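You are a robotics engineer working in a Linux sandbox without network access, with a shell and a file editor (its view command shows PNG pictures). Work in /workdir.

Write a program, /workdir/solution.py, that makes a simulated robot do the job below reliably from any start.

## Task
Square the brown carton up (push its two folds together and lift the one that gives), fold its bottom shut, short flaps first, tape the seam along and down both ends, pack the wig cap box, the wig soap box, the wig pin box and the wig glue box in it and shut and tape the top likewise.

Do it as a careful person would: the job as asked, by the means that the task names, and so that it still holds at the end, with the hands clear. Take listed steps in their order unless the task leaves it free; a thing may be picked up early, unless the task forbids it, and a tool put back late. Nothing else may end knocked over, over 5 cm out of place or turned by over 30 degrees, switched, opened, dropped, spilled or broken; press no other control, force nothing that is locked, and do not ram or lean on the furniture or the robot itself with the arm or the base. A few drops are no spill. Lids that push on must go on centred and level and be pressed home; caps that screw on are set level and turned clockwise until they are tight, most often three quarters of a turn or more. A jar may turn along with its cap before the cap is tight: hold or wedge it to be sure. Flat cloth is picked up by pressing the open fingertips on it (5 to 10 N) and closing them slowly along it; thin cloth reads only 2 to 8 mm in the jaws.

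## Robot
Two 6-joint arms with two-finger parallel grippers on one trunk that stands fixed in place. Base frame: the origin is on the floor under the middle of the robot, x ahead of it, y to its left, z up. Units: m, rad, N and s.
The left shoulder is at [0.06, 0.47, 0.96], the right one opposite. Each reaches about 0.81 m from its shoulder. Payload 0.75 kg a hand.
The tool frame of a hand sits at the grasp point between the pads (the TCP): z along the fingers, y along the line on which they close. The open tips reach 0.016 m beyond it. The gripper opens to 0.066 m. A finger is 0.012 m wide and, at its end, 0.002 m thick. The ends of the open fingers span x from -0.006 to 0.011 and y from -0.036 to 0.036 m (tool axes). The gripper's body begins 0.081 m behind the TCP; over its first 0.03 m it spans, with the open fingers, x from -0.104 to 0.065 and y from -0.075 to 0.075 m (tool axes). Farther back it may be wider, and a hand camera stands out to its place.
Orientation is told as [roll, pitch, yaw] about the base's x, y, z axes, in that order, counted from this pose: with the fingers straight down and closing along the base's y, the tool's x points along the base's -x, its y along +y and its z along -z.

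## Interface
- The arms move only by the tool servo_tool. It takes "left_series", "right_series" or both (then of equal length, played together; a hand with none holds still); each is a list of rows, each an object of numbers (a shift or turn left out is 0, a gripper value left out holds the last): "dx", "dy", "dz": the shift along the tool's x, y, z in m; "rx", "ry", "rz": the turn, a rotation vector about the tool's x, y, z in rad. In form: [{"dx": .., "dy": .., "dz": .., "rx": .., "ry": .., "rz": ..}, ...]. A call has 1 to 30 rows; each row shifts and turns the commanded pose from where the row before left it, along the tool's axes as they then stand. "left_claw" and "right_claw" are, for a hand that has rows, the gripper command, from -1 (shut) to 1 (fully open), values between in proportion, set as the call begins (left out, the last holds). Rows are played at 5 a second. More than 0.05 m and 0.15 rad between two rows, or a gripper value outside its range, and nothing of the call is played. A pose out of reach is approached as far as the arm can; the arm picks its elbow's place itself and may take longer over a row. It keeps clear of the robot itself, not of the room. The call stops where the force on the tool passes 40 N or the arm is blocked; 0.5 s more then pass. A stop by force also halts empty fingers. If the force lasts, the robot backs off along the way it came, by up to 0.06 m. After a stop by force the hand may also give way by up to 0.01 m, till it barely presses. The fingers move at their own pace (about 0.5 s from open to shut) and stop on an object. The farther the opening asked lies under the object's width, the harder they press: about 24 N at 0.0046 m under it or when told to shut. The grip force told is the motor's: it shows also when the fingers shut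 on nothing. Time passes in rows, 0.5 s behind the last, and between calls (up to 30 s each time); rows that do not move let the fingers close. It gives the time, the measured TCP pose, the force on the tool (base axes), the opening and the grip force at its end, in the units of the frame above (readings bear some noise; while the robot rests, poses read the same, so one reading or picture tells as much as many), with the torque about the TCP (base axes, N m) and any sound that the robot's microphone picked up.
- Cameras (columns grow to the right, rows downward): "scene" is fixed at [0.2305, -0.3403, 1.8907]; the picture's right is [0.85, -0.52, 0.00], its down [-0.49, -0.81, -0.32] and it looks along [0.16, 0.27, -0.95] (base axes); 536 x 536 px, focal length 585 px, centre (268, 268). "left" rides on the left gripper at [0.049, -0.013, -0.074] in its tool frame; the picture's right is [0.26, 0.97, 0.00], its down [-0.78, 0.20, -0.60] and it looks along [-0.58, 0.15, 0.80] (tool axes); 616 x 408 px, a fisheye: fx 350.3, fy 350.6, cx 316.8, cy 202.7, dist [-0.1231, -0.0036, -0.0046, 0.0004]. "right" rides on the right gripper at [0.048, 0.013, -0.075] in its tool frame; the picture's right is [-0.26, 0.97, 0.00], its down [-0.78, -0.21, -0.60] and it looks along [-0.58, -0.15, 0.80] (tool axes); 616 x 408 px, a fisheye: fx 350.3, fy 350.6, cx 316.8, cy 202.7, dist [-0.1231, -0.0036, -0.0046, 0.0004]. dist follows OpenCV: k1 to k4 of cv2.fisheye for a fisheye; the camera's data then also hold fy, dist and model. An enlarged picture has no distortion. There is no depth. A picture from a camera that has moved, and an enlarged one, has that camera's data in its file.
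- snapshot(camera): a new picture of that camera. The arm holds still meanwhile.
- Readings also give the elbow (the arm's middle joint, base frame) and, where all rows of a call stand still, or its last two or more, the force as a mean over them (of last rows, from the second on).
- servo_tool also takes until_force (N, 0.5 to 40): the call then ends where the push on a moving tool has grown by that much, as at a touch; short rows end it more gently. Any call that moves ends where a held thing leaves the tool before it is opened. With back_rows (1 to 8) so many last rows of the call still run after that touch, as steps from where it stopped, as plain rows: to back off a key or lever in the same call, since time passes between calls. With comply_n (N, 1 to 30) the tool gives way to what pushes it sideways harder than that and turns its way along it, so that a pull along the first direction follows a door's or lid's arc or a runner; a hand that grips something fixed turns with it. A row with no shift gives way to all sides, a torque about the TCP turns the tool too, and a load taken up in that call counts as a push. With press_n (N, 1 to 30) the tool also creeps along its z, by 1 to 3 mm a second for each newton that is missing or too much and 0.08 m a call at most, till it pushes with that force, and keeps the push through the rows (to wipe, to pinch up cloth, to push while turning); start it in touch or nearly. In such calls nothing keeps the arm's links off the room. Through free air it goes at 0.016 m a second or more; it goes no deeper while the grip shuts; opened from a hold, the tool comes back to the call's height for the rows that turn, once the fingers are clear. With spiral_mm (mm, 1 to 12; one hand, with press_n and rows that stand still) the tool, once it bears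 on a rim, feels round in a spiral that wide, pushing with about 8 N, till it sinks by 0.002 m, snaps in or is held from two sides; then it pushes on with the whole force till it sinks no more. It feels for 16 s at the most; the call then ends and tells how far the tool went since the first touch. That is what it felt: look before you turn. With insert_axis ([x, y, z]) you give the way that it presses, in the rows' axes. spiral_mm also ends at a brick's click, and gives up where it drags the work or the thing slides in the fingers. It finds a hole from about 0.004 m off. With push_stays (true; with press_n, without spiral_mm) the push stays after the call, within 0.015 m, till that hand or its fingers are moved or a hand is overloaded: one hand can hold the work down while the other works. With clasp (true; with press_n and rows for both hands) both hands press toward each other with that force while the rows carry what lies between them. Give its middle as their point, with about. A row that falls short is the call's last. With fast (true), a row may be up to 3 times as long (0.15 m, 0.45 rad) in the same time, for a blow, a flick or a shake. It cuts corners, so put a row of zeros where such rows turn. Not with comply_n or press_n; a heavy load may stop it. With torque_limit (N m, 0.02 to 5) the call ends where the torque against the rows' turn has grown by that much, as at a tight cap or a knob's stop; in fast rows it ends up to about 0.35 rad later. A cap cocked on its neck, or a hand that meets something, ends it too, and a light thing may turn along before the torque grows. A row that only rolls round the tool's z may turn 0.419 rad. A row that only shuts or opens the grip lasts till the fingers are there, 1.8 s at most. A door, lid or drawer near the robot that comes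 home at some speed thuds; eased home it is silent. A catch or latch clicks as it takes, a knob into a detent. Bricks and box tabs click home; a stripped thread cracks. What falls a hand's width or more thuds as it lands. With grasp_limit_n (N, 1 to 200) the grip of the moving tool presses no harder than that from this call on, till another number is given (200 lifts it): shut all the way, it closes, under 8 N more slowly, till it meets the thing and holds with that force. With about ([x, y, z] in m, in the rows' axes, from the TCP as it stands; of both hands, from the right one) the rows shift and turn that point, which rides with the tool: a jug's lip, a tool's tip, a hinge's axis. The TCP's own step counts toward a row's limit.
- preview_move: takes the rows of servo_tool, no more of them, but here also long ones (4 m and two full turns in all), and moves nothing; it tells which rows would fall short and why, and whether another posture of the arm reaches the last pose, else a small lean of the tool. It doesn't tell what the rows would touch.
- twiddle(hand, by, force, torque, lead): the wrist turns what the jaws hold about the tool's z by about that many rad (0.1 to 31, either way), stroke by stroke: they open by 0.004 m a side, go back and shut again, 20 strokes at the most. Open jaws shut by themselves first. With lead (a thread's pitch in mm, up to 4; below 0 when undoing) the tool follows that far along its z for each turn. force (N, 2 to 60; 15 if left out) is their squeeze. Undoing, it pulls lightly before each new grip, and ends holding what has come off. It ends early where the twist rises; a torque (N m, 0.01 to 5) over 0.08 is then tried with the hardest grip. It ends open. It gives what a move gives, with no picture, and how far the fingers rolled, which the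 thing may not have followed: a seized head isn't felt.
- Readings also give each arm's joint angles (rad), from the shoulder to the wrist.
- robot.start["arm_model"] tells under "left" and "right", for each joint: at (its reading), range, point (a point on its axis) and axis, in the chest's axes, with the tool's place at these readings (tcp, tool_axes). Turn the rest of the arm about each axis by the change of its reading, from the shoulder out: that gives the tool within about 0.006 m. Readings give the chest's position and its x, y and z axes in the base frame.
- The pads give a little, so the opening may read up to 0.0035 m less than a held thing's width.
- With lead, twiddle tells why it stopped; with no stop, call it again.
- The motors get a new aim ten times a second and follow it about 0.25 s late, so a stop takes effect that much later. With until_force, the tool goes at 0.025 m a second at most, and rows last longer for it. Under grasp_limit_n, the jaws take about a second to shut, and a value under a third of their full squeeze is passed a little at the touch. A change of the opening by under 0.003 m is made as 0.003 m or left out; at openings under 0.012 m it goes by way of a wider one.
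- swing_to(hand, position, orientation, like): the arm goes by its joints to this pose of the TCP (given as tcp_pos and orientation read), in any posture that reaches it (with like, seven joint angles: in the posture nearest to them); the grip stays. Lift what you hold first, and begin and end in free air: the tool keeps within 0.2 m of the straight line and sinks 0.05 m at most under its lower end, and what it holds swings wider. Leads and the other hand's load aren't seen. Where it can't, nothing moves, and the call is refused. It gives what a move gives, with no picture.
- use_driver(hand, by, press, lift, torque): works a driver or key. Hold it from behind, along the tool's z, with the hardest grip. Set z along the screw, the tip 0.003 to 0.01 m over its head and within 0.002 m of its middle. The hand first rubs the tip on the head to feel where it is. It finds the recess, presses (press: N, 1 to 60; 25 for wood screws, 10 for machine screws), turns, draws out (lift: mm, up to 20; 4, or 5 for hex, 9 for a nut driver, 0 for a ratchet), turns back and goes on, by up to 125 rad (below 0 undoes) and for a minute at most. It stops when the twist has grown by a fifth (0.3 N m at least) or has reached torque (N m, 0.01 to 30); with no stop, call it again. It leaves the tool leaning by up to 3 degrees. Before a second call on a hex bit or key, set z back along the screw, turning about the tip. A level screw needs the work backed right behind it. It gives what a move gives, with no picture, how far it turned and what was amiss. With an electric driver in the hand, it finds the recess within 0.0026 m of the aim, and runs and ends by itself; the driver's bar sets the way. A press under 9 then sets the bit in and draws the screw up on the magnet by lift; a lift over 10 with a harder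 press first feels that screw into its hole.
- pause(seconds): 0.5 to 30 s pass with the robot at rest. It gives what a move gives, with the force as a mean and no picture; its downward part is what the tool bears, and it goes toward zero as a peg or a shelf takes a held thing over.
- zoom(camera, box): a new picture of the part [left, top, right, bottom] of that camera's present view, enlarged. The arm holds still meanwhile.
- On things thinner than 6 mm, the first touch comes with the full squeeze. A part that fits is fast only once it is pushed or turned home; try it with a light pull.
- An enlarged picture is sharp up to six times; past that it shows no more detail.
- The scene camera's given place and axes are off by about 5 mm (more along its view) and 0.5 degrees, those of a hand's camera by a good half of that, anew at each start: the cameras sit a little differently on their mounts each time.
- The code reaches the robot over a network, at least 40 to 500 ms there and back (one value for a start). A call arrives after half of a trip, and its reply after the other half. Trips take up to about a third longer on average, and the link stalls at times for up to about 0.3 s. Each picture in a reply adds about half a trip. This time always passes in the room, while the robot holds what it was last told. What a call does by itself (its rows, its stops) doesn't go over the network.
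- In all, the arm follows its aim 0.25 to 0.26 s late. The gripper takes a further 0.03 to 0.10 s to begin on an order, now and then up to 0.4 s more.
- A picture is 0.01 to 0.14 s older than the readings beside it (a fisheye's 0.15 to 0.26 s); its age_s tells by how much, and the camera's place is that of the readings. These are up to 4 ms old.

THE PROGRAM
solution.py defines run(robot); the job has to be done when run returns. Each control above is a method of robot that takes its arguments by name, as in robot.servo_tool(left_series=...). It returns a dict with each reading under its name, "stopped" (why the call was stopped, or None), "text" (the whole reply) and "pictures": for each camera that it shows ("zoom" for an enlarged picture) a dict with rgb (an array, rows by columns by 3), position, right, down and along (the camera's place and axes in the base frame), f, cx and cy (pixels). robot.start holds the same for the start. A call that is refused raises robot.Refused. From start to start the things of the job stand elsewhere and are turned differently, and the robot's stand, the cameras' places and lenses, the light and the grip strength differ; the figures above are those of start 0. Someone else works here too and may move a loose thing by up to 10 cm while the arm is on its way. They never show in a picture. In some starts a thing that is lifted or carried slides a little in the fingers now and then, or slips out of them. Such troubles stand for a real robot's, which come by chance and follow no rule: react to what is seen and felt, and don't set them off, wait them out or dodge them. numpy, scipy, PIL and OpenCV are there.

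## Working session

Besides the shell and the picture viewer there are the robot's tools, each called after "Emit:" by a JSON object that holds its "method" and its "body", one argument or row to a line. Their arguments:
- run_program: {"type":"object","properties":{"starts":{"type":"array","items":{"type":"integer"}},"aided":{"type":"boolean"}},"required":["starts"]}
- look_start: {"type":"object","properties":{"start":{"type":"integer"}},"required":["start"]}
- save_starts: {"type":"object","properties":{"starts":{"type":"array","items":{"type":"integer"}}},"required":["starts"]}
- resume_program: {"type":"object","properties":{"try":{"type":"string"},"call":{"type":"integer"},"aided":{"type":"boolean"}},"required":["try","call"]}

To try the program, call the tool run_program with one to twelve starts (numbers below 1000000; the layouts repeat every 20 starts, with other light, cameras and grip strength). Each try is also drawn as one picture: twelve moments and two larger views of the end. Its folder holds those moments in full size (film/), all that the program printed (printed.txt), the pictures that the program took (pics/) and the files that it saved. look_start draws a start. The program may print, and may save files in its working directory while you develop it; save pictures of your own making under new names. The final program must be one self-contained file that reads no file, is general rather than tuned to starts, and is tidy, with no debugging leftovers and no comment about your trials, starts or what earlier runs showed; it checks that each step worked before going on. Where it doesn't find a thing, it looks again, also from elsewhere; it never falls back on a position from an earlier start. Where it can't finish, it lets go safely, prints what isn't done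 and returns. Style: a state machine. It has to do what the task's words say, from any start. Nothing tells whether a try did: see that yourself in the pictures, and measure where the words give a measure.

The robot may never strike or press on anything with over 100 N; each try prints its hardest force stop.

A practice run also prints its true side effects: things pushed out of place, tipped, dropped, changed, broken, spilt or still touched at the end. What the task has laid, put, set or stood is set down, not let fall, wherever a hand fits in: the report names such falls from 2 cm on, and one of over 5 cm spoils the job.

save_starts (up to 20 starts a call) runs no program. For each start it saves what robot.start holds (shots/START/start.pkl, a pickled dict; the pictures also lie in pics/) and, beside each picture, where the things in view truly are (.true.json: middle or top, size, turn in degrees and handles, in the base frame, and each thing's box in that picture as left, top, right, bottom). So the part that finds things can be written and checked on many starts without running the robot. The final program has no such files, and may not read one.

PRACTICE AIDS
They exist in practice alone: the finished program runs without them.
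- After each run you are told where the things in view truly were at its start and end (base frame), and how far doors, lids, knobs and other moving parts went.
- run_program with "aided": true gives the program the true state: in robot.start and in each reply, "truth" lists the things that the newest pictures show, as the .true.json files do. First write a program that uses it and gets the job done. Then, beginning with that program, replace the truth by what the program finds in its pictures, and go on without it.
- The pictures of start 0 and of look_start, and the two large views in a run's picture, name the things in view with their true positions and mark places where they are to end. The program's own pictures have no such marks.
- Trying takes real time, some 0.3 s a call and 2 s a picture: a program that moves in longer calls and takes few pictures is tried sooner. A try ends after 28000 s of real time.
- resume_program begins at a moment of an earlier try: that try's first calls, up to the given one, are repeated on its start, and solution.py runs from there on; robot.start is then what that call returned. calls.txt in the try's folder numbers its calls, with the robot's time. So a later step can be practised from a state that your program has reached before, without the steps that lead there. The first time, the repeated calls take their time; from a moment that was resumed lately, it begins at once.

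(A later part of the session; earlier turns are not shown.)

```bash
cd /workdir && wc -l src/* exp/dev*.py tools/*
```

```text
   140 src/a_base.py
   199 src/b_arms.py
    82 src/c_carton.py
   180 src/d_plan.py
   147 src/e_eyes.py
   139 src/f_edges.py
   115 src/g_colours.py
   102 src/m_hands.py
   146 src/m_survey.py
   154 src/n_square.py
   126 src/p_flaps.py
   268 src/q_tape.py
   203 src/r_pack.py
   182 src/s_job.py
   110 exp/dev.py
    86 exp/dev2.py
    47 tools/ba.py
    75 tools/dry.py
     1 tools/dryall.sh
    11 tools/ed.py
     9 tools/g1.py
    15 tools/hist.py
     6 tools/last.sh
    15 tools/lay.py
   694 tools/layouts.pkl
    21 tools/layouts.py
    23 tools/leaf.py
     3 tools/lg.sh
    13 tools/mk.py
    38 tools/model.py
    13 tools/mont.py
    25 tools/off.py
    40 tools/rect.py
    26 tools/seq.py
    82 tools/sfm.py
    44 tools/sub.py
    14 tools/v.py
  3594 total
```

```bash
cd /workdir && cat src/a_base.py src/b_arms.py src/c_carton.py src/d_plan.py
```

```text
from collections import Counter

import cv2
import numpy as np
from scipy.optimize import least_squares, minimize
from scipy.spatial.transform import Rotation

X, Y, Z = np.eye(3)
HANDS = ("left", "right")
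SIDE = {"left": 1.0, "right": -1.0}
DOWN = np.diag([-1.0, 1.0, -1.0])
SIGNS = np.array([(i, j, k) for i in (-1, 1) for j in (-1, 1) for k in (-1, 1)])
rad = np.radians


# ---------------------------------------------------------------- geometry

def unit(v):
    v = np.asarray(v, float)
    return v / (np.linalg.norm(v, axis=-1, keepdims=True) + 1e-12)


def rot(axis, angle=1.0):
    return cv2.Rodrigues(np.asarray(axis, float) * angle)[0]


def rotvec(R):
    return Rotation.from_matrix(R).as_rotvec()


def pose(p=(0, 0, 0), R=None):
    T = np.eye(4)
    T[:3, 3] = p
    if R is not None:
        T[:3, :3] = R
    return T


def inv(T):
    return pose(-T[:3, :3].T @ T[:3, 3], T[:3, :3].T)


def apply(T, points):
    return np.asarray(points, float) @ T[:3, :3].T + T[:3, 3]


def shifted(T, d):
    return pose(T[:3, 3] + d, T[:3, :3])


def aim(along, closing):
    """Tool axes with the fingers along one direction, closing as nearly as can be along another."""
    z = unit(along)
    y = unit(closing - z * (z @ closing))
    return np.column_stack([np.cross(y, z), y, z])


def blend(A, B, t):
    turn = rotvec(A[:3, :3].T @ B[:3, :3])
    return pose(A[:3, 3] * (1 - t) + B[:3, 3] * t, A[:3, :3] @ rot(turn, t))


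def gap(A, B):
    return np.linalg.norm(A[:3, 3] - B[:3, 3]), np.linalg.norm(rotvec(A[:3, :3].T @ B[:3, :3]))


def wrap(a, period=2 * np.pi):
    return (a + period / 2) % period - period / 2


# ---------------------------------------------------------------- arm kinematics

UPPER, ELBOW_SET, FOREARM, HAND = 0.3, 0.06, 0.3, 0.2
Q_LOW = np.array([-3.05, -1.81, 0.04, -3.05, -1.83, -3.05])
Q_HIGH = np.array([3.05, 1.22, 3.10, 3.05, 2.19, 3.05])
STRETCHED = 0.5


def shoulder(hand):
    return np.array([0.06, 0.47 * SIDE[hand], 0.96])


def forward(hand, q):
    """Tool pose for six joint angles, all counted as on the right arm."""
    base = rot(Z, q[0])
    fore = base @ rot(Y, q[1] + q[2])
    R = fore @ rot(Z, q[3]) @ rot(Y, q[4]) @ rot(Z, q[5])
    elbow = shoulder(hand) + base @ rot(Y, q[1]) @ [ELBOW_SET, 0, UPPER]
    return pose(elbow + FOREARM * fore[:, 2] + HAND * R[:, 2], R)


def inverse(hand, T, near):
    """Joint angles for a tool pose, in the wrist posture nearest to the given angles."""
    w = T[:3, 3] - HAND * T[:3, 2] - shoulder(hand)
    upper, bend = np.hypot(UPPER, ELBOW_SET), np.arctan2(ELBOW_SET, UPPER)
    elbow = np.arccos(np.clip((w @ w - upper ** 2 - FOREARM ** 2) / (2 * upper * FOREARM), -1, 1))
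    lean = np.arctan2(np.hypot(w[0], w[1]), w[2])
    lean -= np.arctan2(FOREARM * np.sin(elbow), upper + FOREARM * np.cos(elbow))
    arm = [np.arctan2(w[1], w[0]), lean - bend, elbow + bend]
    M = (rot(Z, arm[0]) @ rot(Y, arm[1] + arm[2])).T @ T[:3, :3]
    options = []
    for s in (1, -1):
        wrist = [np.arctan2(s * M[1, 2], s * M[0, 2]), s * np.arccos(np.clip(M[2, 2], -1, 1)),
                 np.arctan2(s * M[2, 1], -s * M[2, 0])]
        q = np.array(arm + wrist)
        options.append(near + wrap(q - near))
    return min(options, key=lambda q: np.abs(q - near).sum())


def follow(hand, q, path):
    """The postures that an arm goes through along a path, beginning with the given one."""
    joints = [q]
    for T in path:
        joints.append(inverse(hand, T, joints[-1]))
    return np.array(joints)


def room(q):
    """How far a posture keeps from the ends of the joints and from a stretched elbow."""
    return min((q - Q_LOW).min(), (Q_HIGH - q).min(), q[2] - STRETCHED)


def read_pose(reply, hand):
    R = Rotation.from_euler("xyz", reply[hand + "_orientation"]).as_matrix() @ DOWN
    return pose(reply[hand + "_tcp_pos"], R)


def read_joints(reply, hand):
    s = -SIDE[hand]
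    return np.array(reply[hand + "_joint angles"])[[0, 1, 3, 4, 5, 6]] * [s, 1, 1, s, 1, s]


def rows_for(start, path):
    rows = []
    for T in path:
        step = inv(start) @ T
        values = np.r_[step[:3, 3], rotvec(step[:3, :3])]
        rows.append(dict(zip(("dx", "dy", "dz", "rx", "ry", "rz"), map(float, values))))
        start = T
    return rows


# ---------------------------------------------------------------- motion

STIFFNESS = np.array([140.0, 110.0, 380.0, 60.0, 120.0, 20.0])
JAW = 0.066
TIP = 0.016
TABLE = 0.74


class Trouble(Exception):
    """A step did not work out."""


def yielding(hand, q, T):
    """How far each joint sags under the arm's weight, and how far its friction holds it back."""
    base, top = rot(Z, q[0]), shoulder(hand)
    out = base[:, 0]
    elbow = top + base @ rot(Y, q[1]) @ [ELBOW_SET, 0, UPPER]
    wrist, palm = T[:3, 3] - HAND * T[:3, 2], T[:3, 3] - 0.1 * T[:3, 2]
    fore = base @ rot(Y, q[1] + q[2])
    droop = np.cross(T[:3, 2], -Z)
    at_shoulder = ((palm - top) + 0.8 * (wrist - top) + 0.9 * (elbow - top)) @ out
    at_elbow = ((palm - elbow) + 0.6 * (wrist - elbow)) @ out
    sag = [0, 1 + 22.5 * at_shoulder, 14 * at_elbow, 6.5 * droop @ fore[:, 2], 4 * droop @ (fore @ rot(Z, q[3]))[:, 1], 0]
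    friction = [3, 6.4 + 14.5 * abs(at_shoulder), 4.6 + 7 * abs(at_elbow), 4.5, 4, 3]
    return np.array(sag) / 1000, np.array(friction) / 1000


def torques(hand, q, T, force):
    """The joint torques with which the tool exerts a force."""
    base, top, tip = rot(Z, q[0]), shoulder(hand), T[:3, 3]
    elbow = top + base @ rot(Y, q[1]) @ [ELBOW_SET, 0, UPPER]
    wrist, fore = tip - HAND * T[:3, 2], base @ rot(Y, q[1] + q[2])
    axes = [Z, base[:, 1], base[:, 1], fore[:, 2], (fore @ rot(Z, q[3]))[:, 1], T[:3, 2]]
    return np.array([a @ np.cross(tip - p, force) for a, p in zip(axes, [top, top, elbow, wrist, wrist, wrist])])


class Arm:
    """What was commanded of one arm and where it is; errors holds its joints' offsets and those of its camera's mount."""

    def __init__(self, hand):
        self.hand = hand
        self.errors = np.zeros(12)
        self.lead = np.zeros(6)
        self.trim = np.zeros(6)
        self.push = np.zeros(3)
        self.sent = self.goal = self.q = None

    def read(self, reply):
        self.motors = inverse(self.hand, read_pose(reply, self.hand), read_joints(reply, self.hand))
        self.joints = self.motors + self.errors[:6]
        self.at = forward(self.hand, self.joints)
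        self.width = reply[self.hand + "_grip_width"]
        self.force = np.array(reply[self.hand + "_contact_force"])

    def motors_for(self, q):
        """The angles to ask of the motors so that the joints come to rest at q."""
        return q - self.errors[:6] - yielding(self.hand, q, forward(self.hand, q))[0]

    def command_for(self, T):
        """The pose to ask for so that the arm, held back by its friction, comes to T."""
        q = inverse(self.hand, T, self.q)
        self.friction = yielding(self.hand, q, T)[1]
        self.lead = np.clip(self.lead + 5.0 * (q - self.q), -self.friction, self.friction)
        self.trim *= np.exp(-np.abs(q - self.q).max() / 0.3)
        self.q, self.goal = q, T
        give = torques(self.hand, q, T, self.push) / STIFFNESS
        return forward(self.hand, self.motors_for(q) + give + self.lead + self.trim)

    def restart(self, sent):
        """Go on from where the arm is, given what it was last commanded."""
        self.sent, self.goal, self.q = sent, self.at, self.joints
        self.lead, self.trim, self.push = np.zeros(6), np.zeros(6), np.zeros(3)

    def yield_to(self, T):
        """Take the pose at which the arm has been stopped for its goal."""
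        self.goal, self.q, self.lead = T, inverse(self.hand, T, self.q), np.zeros(6)

    def miss(self):
        return self.at[:3, 3] - self.goal[:3, 3]


class Body:
    """Both arms, moved along paths that are given in the base frame."""

    def __init__(self, robot):
        self.robot = robot
        self.arms = {hand: Arm(hand) for hand in HANDS}
        self.take(robot.start)

    def __getitem__(self, hand):
        return self.arms[hand]

    def take(self, reply):
        self.reply = reply
        for arm in self.arms.values():
            arm.read(reply)
        return reply

    def correct(self, errors):
        """Reckon with these errors of the arms from now on."""
        for hand, arm in self.arms.items():
            arm.errors = errors[hand]
            arm.read(self.reply)
            arm.restart(arm.sent)

    def swing(self, hand, T, like=None):
        """Go by the joints to a pose; afterwards the commanded pose is known exactly."""
        arm = self[hand]
        q = arm.motors_for(inverse(hand, T, arm.joints if like is None else like))
        sent = forward(hand, q)
        s = -SIDE[hand]
        angles = Rotation.from_matrix(sent[:3, :3] @ DOWN).as_euler("xyz")
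        self.take(self.robot.swing_to(hand=hand, position=sent[:3, 3].tolist(), orientation=angles.tolist(),
                                      like=np.insert(q * [s, 1, 1, s, 1, s], 2, 0.0).tolist()))
        arm.restart(sent)
        self.halt_if_stopped([hand])

    def halt_if_stopped(self, hands):
        if self.reply["stopped"]:
            for hand in hands:
                self[hand].restart(forward(hand, self[hand].motors_for(self[hand].joints)))
            raise Trouble("a move was stopped: %s" % self.reply["stopped"])

    def play(self, commands, claws, **options):
        """Send commanded poses as rows, with more rows put in where a step is too long for one."""
        legs = {hand: list(zip([self[hand].sent] + path, path)) for hand, path in commands.items()}
        parts = [int(max(max(d / 0.045, a / 0.14) for d, a in (gap(*leg) for leg in step))) + 1 for step in zip(*legs.values())]
        commands = {hand: [blend(A, B, (k + 1) / n) for (A, B), n in zip(legs[hand], parts) for k in range(n)] for hand in legs}
        count = sum(parts)
        for first in range(0, count, 30):
            call = dict(options)
            for hand, path in commands.items():
                arm, part = self[hand], path[first:first + 30]
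                call[hand + "_series"] = rows_for(arm.sent, part)
                arm.sent = part[-1]
                if hand in claws:
                    call[hand + "_claw"] = float(np.clip(2 * claws[hand] / JAW - 1, -1, 1))
            self.take(self.robot.servo_tool(**call))
            self.halt_if_stopped(commands)

    def move(self, speed=0.12, claws=None, push=None, rows=1, **paths):
        """Run hands through equally many poses, in step with each other.

        push gives the force that a hand is to exert: one for the end of its path, or one for each pose.
        """
        paths = {h: [self[h].goal] + (p if isinstance(p, list) else [p]) for h, p in paths.items()}
        legs = len(next(iter(paths.values()))) - 1
        cost = [max(max(d / (0.2 * speed), a / min(0.1, speed)) for d, a in (gap(p[i], p[i + 1]) for p in paths.values()))
                for i in range(legs)]
        marks = np.r_[0, np.cumsum(np.array(cost) + 1e-6)]
        for slower in (1, 2, 4):
            shares = np.linspace(0, 1, slower * max(int(np.ceil(marks[-1])), rows) + 1)[1:]
            places = np.interp(shares * marks[-1], marks, np.arange(legs + 1))
            steps = np.minimum(places.astype(int), legs - 1)
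            tracks = {h: [blend(p[i], p[i + 1], at - i) for i, at in zip(steps, places)] for h, p in paths.items()}
            joints = np.array([follow(hand, self[hand].q, track) for hand, track in tracks.items()])
            jump = np.abs(np.diff(joints, axis=1)).max()
            if jump < 0.3:
                break
        if jump > 0.45 or min(room(q) for q in joints[:, 1:].reshape(-1, 6)) < 0:
            raise Trouble("an arm can't go through its path")
        commands = {}
        for hand, track in tracks.items():
            arm = self[hand]
            forces = np.vstack([arm.push, (push or {}).get(hand, arm.push)])
            commands[hand] = []
            for at, T in zip(places if len(forces) > 2 else shares, track):
                arm.push = np.array([np.interp(at, np.arange(len(forces)), f) for f in forces.T])
                commands[hand].append(arm.command_for(T))
        self.play(commands, claws or {})

    def settle(self, *hands, within=0.0015, tries=3):
        """Work off what the free hands still lack of their goals."""
        for _ in range(tries):
            commands = {}
            for hand in hands:
                arm = self[hand]
                if np.linalg.norm(arm.miss()) > within:
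                    lack = arm.q - arm.joints
                    turned = (lack * arm.lead < 0) & (np.abs(lack) > 0.002)
                    arm.trim += np.clip(lack, -0.03, 0.03) * np.where(turned, 0.5, 1.0)
                    arm.lead = np.where(turned, np.sign(lack) * arm.friction * 0.8, arm.lead)
                    commands[hand] = [arm.command_for(arm.goal)] * 2
            if not commands:
                return
            self.play(commands, {})

    def grip(self, rows=4, limit=None, **widths):
        options = {} if limit is None else {"grasp_limit_n": limit}
        self.play({hand: [self[hand].sent] * rows for hand in widths}, widths, **options)

    def ease(self, *hands):
        """Stop pushing, and take the hands' present poses for their goals."""
        for hand in hands:
            self[hand].yield_to(self[hand].at)
            self[hand].push = max(self[hand].push[2], 0) * Z
        self.play({hand: [self[hand].command_for(self[hand].goal)] * 2 for hand in hands}, {})
# ---------------------------------------------------------------- the carton

LENGTH, WIDTH, HEIGHT, FLAP, CARD = 0.22, 0.15, 0.101, 0.076, 0.0035
WALLS = ("front", "left", "back", "right")
ENDS = {"lower": -1.0, "upper": 1.0}
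FLAPS = [(wall, end) for end in ENDS for wall in WALLS]


class Carton:
    """Pose and shape. Its x runs along the seams to the left, its y from front to back wall, its z along the tube."""

    def __init__(self, T, corner=np.pi / 2, flaps=(0,) * 8):
        self.T, self.corner, self.flaps = T, corner, np.array(flaps, float)

    def at(self, T):
        return Carton(T, self.corner, self.flaps)

    def heading(self):
        return np.arctan2(self.T[1, 0], self.T[0, 0])

    def stands(self):
        return self.T[2, 2] > 0.9

    def shut(self):
        """Whether the long flaps at the upper end lie flat."""
        return self.flaps[[4, 6]].min() > rad(84)

    def floored(self):
        """Whether the lower end is the closed one."""
        return self.flaps[0] > 1

    def folded(self, walls, angle):
        """The same carton with the upper flaps of some walls at another angle."""
        flaps = self.flaps.copy()
        flaps[[FLAPS.index((wall, "upper")) for wall in walls]] = angle
        return Carton(self.T, self.corner, flaps)

    def flipped(self):
        """The same carton, told with its two ends swapped."""
        return Carton(self.T @ np.diag([1.0, -1, -1, 1]), np.pi - self.corner, self.flaps[[6, 5, 4, 7, 2, 1, 0, 3]])

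    def facing(self, heading):
        """The same carton, told with its x within a quarter turn of a heading."""
        if self.T[:3, 0] @ rot(Z, heading)[:, 0] > 0:
            return self
        return Carton(self.T @ np.diag([-1.0, -1, 1, 1]), self.corner, self.flaps[[2, 3, 0, 1, 6, 7, 4, 5]])

    def panels(self):
        """By name: a frame at the middle (x along the hinge, z out of the carton) and the half sizes."""
        slant = np.array([-np.cos(self.corner), np.sin(self.corner), 0])
        found = {}
        for wall, along, middle, size, half in (("front", X, -slant * WIDTH / 2, LENGTH, HEIGHT / 2),
                                                ("left", slant, X * LENGTH / 2, WIDTH, HEIGHT / 2 - CARD),
                                                ("back", -X, slant * WIDTH / 2, LENGTH, HEIGHT / 2),
                                                ("right", -slant, -X * LENGTH / 2, WIDTH, HEIGHT / 2 - CARD)):
            out = np.array([along[1], -along[0], 0])
            middle = middle + out * CARD / 2
            found[wall] = self.T @ pose(middle, np.array([along, Z, out]).T), np.array([size / 2, half, CARD / 2])
            for end, s in ENDS.items():
                angle = self.flaps[FLAPS.index((wall, end))]
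                reach = s * Z * np.cos(angle) - out * np.sin(angle)
                axes = np.array([s * along, reach, out * np.cos(angle) + s * Z * np.sin(angle)]).T
                found[wall, end] = (self.T @ pose(middle + s * half * Z + reach * FLAP / 2, axes),
                                    np.array([size / 2 - 0.001, FLAP / 2, CARD / 2]))
        return found

    def blocks(self, but=()):
        return [panel for name, panel in self.panels().items() if name not in but]

    def corners(self):
        return np.concatenate([apply(T, SIGNS * half) for T, half in self.blocks()])

    def on_table(self, R, place, lift=0.0):
        """The same carton turned to these axes, its middle over a place and its lowest edge on the table."""
        low = self.at(pose(R=R)).corners()[:, 2].min()
        return self.at(pose([place[0], place[1], TABLE + lift - low], R))

    def on_flap(self, wall, r, off=0.0):
        """A point on the outside of an upper flap, this far from the middle of its hinge."""
        return apply(self.panels()[wall, "upper"][0], [0, r - FLAP / 2, CARD / 2 + off])




# ---------------------------------------------------------------- keeping clear

def hand_balls(hand, width):
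    """The hand as balls (x, y, z, radius) in its tool frame; the fingertips come first."""
    balls = []
    for back in (3, 11, 20, 30, 42, 55, 68, 80):
        radius, half = min(2.5 + 0.1 * back, 9), min(5.3 + 0.27 * back, 27)
        across = 500 * width + min(1 + 0.44 * back, 27) - radius
        balls += [(x * (half - radius), s * across, back, radius) for s in (-1, 1) for x in (-1, 1)]
    balls += [(x, y, 102, 13) for x in (-8, 8) for y in np.linspace(-63, 63, 8)]
    balls += [(52, -13 * SIDE[hand], 95, 16), (34, -13 * SIDE[hand], 108, 12), (-42, 0, 140, 15)]
    balls += [(x, y, back, 16) for x in (-70, -90) for y in (-10, 10) for back in (133, 146)]
    balls += [(0, 0, back, 32) for back in (132, 160, 188, 216)]
    return np.array(balls) * [0.001, 0.001, -0.001, 0.001] + [0, 0, TIP, 0]


FINGERTIPS = 16


def arm_balls(hand, q, T, shape):
    """Centres and radii of hand and forearm for a row of postures."""
    lean = q[:, 1] + q[:, 2]
    fore = np.stack([np.cos(q[:, 0]) * np.sin(lean), np.sin(q[:, 0]) * np.sin(lean), np.cos(lean)], -1)
    wrist = T[:, :3, 3] - HAND * T[:, :3, 2]
    links = wrist[:, None] - fore[:, None] * np.linspace(0.04, FOREARM, 6)[:, None]
    centres = np.einsum("nij,bj->nbi", T[:, :3, :3], shape[:, :3]) + T[:, None, :3, 3]
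    return np.concatenate([centres, links], 1), np.r_[shape[:, 3], np.full(6, 0.035)]


def distances(points, blocks):
    """How far each point lies from the nearest of some blocks, given as (frame, half sizes)."""
    if not blocks:
        return np.full(points.shape[:-1], np.inf)
    frames, halves = np.array([b[0] for b in blocks]), np.array([b[1] for b in blocks])
    axes = frames[:, :3, :3].transpose(1, 0, 2).reshape(3, -1)
    origins = np.einsum("mi,mij->mj", frames[:, :3, 3], frames[:, :3, :3])
    beyond = np.abs((points @ axes).reshape(*points.shape[:-1], -1, 3) - origins) - halves
    return (np.linalg.norm(np.maximum(beyond, 0), axis=-1) + np.minimum(beyond.max(-1), 0)).min(-1)


def block(low, high):
    low, high = np.array(low, float), np.array(high, float)
    return pose((low + high) / 2), (high - low) / 2


TRUNK = [block((-0.4, -0.7, 0.3), (0.16, 0.7, 0.89))]
TABLE_TOP = block((-1, -2, 0), (2, 2, TABLE))


def postures(hand, T):
    """Joint angles for a row of poses: with the wrist bent one way, and bent the other."""
    w = T[:, :3, 3] - HAND * T[:, :3, 2] - shoulder(hand)
    upper, bend = np.hypot(UPPER, ELBOW_SET), np.arctan2(ELBOW_SET, UPPER)
    cosine = ((w * w).sum(1) - upper ** 2 - FOREARM ** 2) / (2 * upper * FOREARM)
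    elbow = np.arccos(np.clip(cosine, -1, 1))
    lean = np.arctan2(np.hypot(w[:, 0], w[:, 1]), w[:, 2])
    lean -= np.arctan2(FOREARM * np.sin(elbow), upper + FOREARM * np.cos(elbow))
    arm = [np.arctan2(w[:, 1], w[:, 0]), lean - bend, elbow + bend - np.maximum(cosine - 1, 0)]
    fore = Rotation.from_euler("ZY", np.column_stack([arm[0], lean + elbow])).as_matrix()
    M = fore.transpose(0, 2, 1) @ T[:, :3, :3]
    return [np.column_stack(arm + [np.arctan2(s * M[:, 1, 2], s * M[:, 0, 2]), s * np.arccos(np.clip(M[:, 2, 2], -1, 1)),
                                   np.arctan2(s * M[:, 2, 1], -s * M[:, 2, 0])]) for s in (1, -1)]


def strain(q):
    """A cost for a row of postures; from 100 on they can't be gone through."""
    ends = np.minimum(q - Q_LOW, Q_HIGH - q).min()
    elbow, wrist = q[:, 2].min() - STRETCHED, np.abs(q[:, 4]).min()
    jump = np.abs(np.diff(q, axis=0)).max() if len(q) > 1 else 0
    lack = max(0.08 - ends, 0.04 - elbow, 0.15 - wrist, jump - 1.2)
    return (100 + 100 * lack if lack > 0 else 0) + sum(
        weight * max(0, 1 - value / ample) ** 2 for weight, value, ample in ((4, ends, 0.5), (6, elbow, 0.6), (5, wrist, 0.6)))


def dense(path, step=0.02, turn=0.15):
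    """A path with poses filled in, and for each of them the number of the nearest given pose."""
    poses, numbers = [path[0]], [0]
    for i, (A, B) in enumerate(zip(path, path[1:])):
        far, angle = gap(A, B)
        count = int(max(far / step, angle / turn)) + 1
        poses += [blend(A, B, (k + 1) / count) for k in range(count)]
        numbers += [i + round((k + 1) / count) for k in range(count)]
    return np.array(poses), np.array(numbers)


def arm_blocks(hand, q, width):
    """An arm as blocks, for the other one to keep clear of."""
    T = forward(hand, q)
    parts = [((0, 0, 17), (11, 500 * width + 10, 18)), ((0, 0, 62), (26, 500 * width + 26, 27)), ((0, 0, 102), (21, 76, 13)),
             ((45, -13 * SIDE[hand], 100), (22, 16, 20)), ((-68, 0, 139), (38, 26, 22)), ((0, 0, 180), (32, 32, 68))]
    blocks = [(T @ pose(np.array(at) * [0.001, 0.001, -0.001] + TIP * Z), np.array(half) / 1000) for at, half in parts]
    fore = rot(Z, q[0]) @ rot(Y, q[1] + q[2])
    return blocks + [(pose(T[:3, 3] - HAND * T[:3, 2] - fore[:, 2] * FOREARM / 2, fore), np.array([0.035, 0.035, 0.18]))]


def gaps(hand, q, T, shape, blocks, skip=0):
    """The least gap between the arm and the blocks in each of some postures."""
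    centres, radii = arm_balls(hand, q, T, shape)
    return (distances(centres[:, skip:], blocks) - radii[skip:]).min(1)


def tight(room_left, ample):
    return 8 * max(0, 1 - room_left / ample) ** 2


class Way:
    """A path for one hand, with the joint angles that go with it and its cost."""

    def __init__(self, hand, key, path, q, cost):
        self.hand, self.key, self.path, self.q, self.cost = hand, key, path, q, cost
        self.gap = self.graze = np.inf


def choose(hand, options, shape, fixed, scenes=None, near=None, ample=0.02):
    """The best of some paths, given as (key, cost, poses).

    scenes gives, for a key, two lists of blocks for each pose: those to keep clear of, and those that the fingertips work on.
    """
    ways = []
    for key, cost, path in options:
        for q in postures(hand, np.array(path)):
            away = 0 if near is None else 0.2 * np.abs(q[0] - near)[3:].sum()
            ways.append(Way(hand, key, path, q, cost + strain(q) + away))
    ways.sort(key=lambda way: way.cost)
    best = None
    for way in ways:
        if best is not None and way.cost >= best.cost:
            break
        T, bare = np.array(way.path), way.cost
        way.gap = min(gaps(hand, way.q, T, shape, fixed).min(), gaps(hand, way.q, T, shape, [TABLE_TOP], 2 * FINGERTIPS).min())
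        way.cost = bare + tight(way.gap, ample)
        for i, (avoided, touched) in list(enumerate(scenes(way.key) if scenes else []))[::-1]:
            if best is not None and way.cost >= best.cost:
                break
            way.gap = min(way.gap, gaps(hand, way.q[i:i + 1], T[i:i + 1], shape, avoided)[0])
            way.graze = min(way.graze, gaps(hand, way.q[i:i + 1], T[i:i + 1], shape, touched, FINGERTIPS)[0])
            way.cost = bare + tight(way.gap, ample) + tight(way.graze + 0.004, 0.012) / 2
        if best is None or way.cost < best.cost:
            best = way
    return best


def detours(hand, start, goal, shape, blocks):
    """Ways from one posture to another: straight away, a swing by the joints, and straight in; the best first."""
    def straight(q, rise, inward):
        T = forward(hand, q)
        back = unit((shoulder(hand) - T[:3, 3]) * [1, 1, 0])
        if rise + inward == 0:
            return 0, q
        poses = dense([T, shifted(T, rise * Z + inward * back)])[0]
        Q = follow(hand, q, poses[1:])
        clear = gaps(hand, Q, poses, shape, blocks)
        stuck = min(room(p) for p in Q[1:]) < 0.02 or np.abs(np.diff(Q, axis=0)).max() > 0.4
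        return 0.6 + 4 * (rise + inward) + 100 * stuck + 3 * tight(clear[1:].min() + 0.002 - min(clear[0], 0), min(max(clear[0], 0.004), 0.02)), Q[-1]

    def swung(*through):
        cost = 0
        for a, b in zip(through, through[1:]):
            Q = np.linspace(a, b, int(np.abs(b - a).max() / 0.08) + 2)
            T = np.array([forward(hand, q) for q in Q])
            chord = np.linspace(T[0, :3, 3], T[-1, :3, 3], len(T))
            strays = np.linalg.norm(T[:, :3, 3] - chord, axis=1).max() > 0.18 or T[:, 2, 3].min() < chord[:, 2].min() - 0.04
            cost += 0.5 + 50 * strays + 3 * tight(gaps(hand, Q, T, shape, blocks).min(), 0.045)
        return cost

    steps = ((0, 0), (0.04, 0), (0.08, 0.03), (0.14, 0.08), (0.2, 0.12), (0.03, 0.08), (0.08, 0.16), (0.3, 0.15))
    outs, ins = ([straight(q, *step) for step in steps] for q in (start, goal))
    found = []
    for cost, a, b in sorted(((c + d, a, b) for c, a in outs for d, b in ins), key=lambda way: way[0]):
        if found and cost + 0.5 > min(way[0] for way in found) + 0.5:
            break
        found.append((cost + swung(a, b), [a, b]))
        if found[-1][0] > cost + 2:
            middle = np.r_[0.6 * (a[0] + b[0]) / 2, -0.5, 1.7, (a[3:] + b[3:]) / 2]
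            found.append((cost + swung(a, middle, b), [a, middle, b]))
    return sorted(found, key=lambda way: way[0])
```

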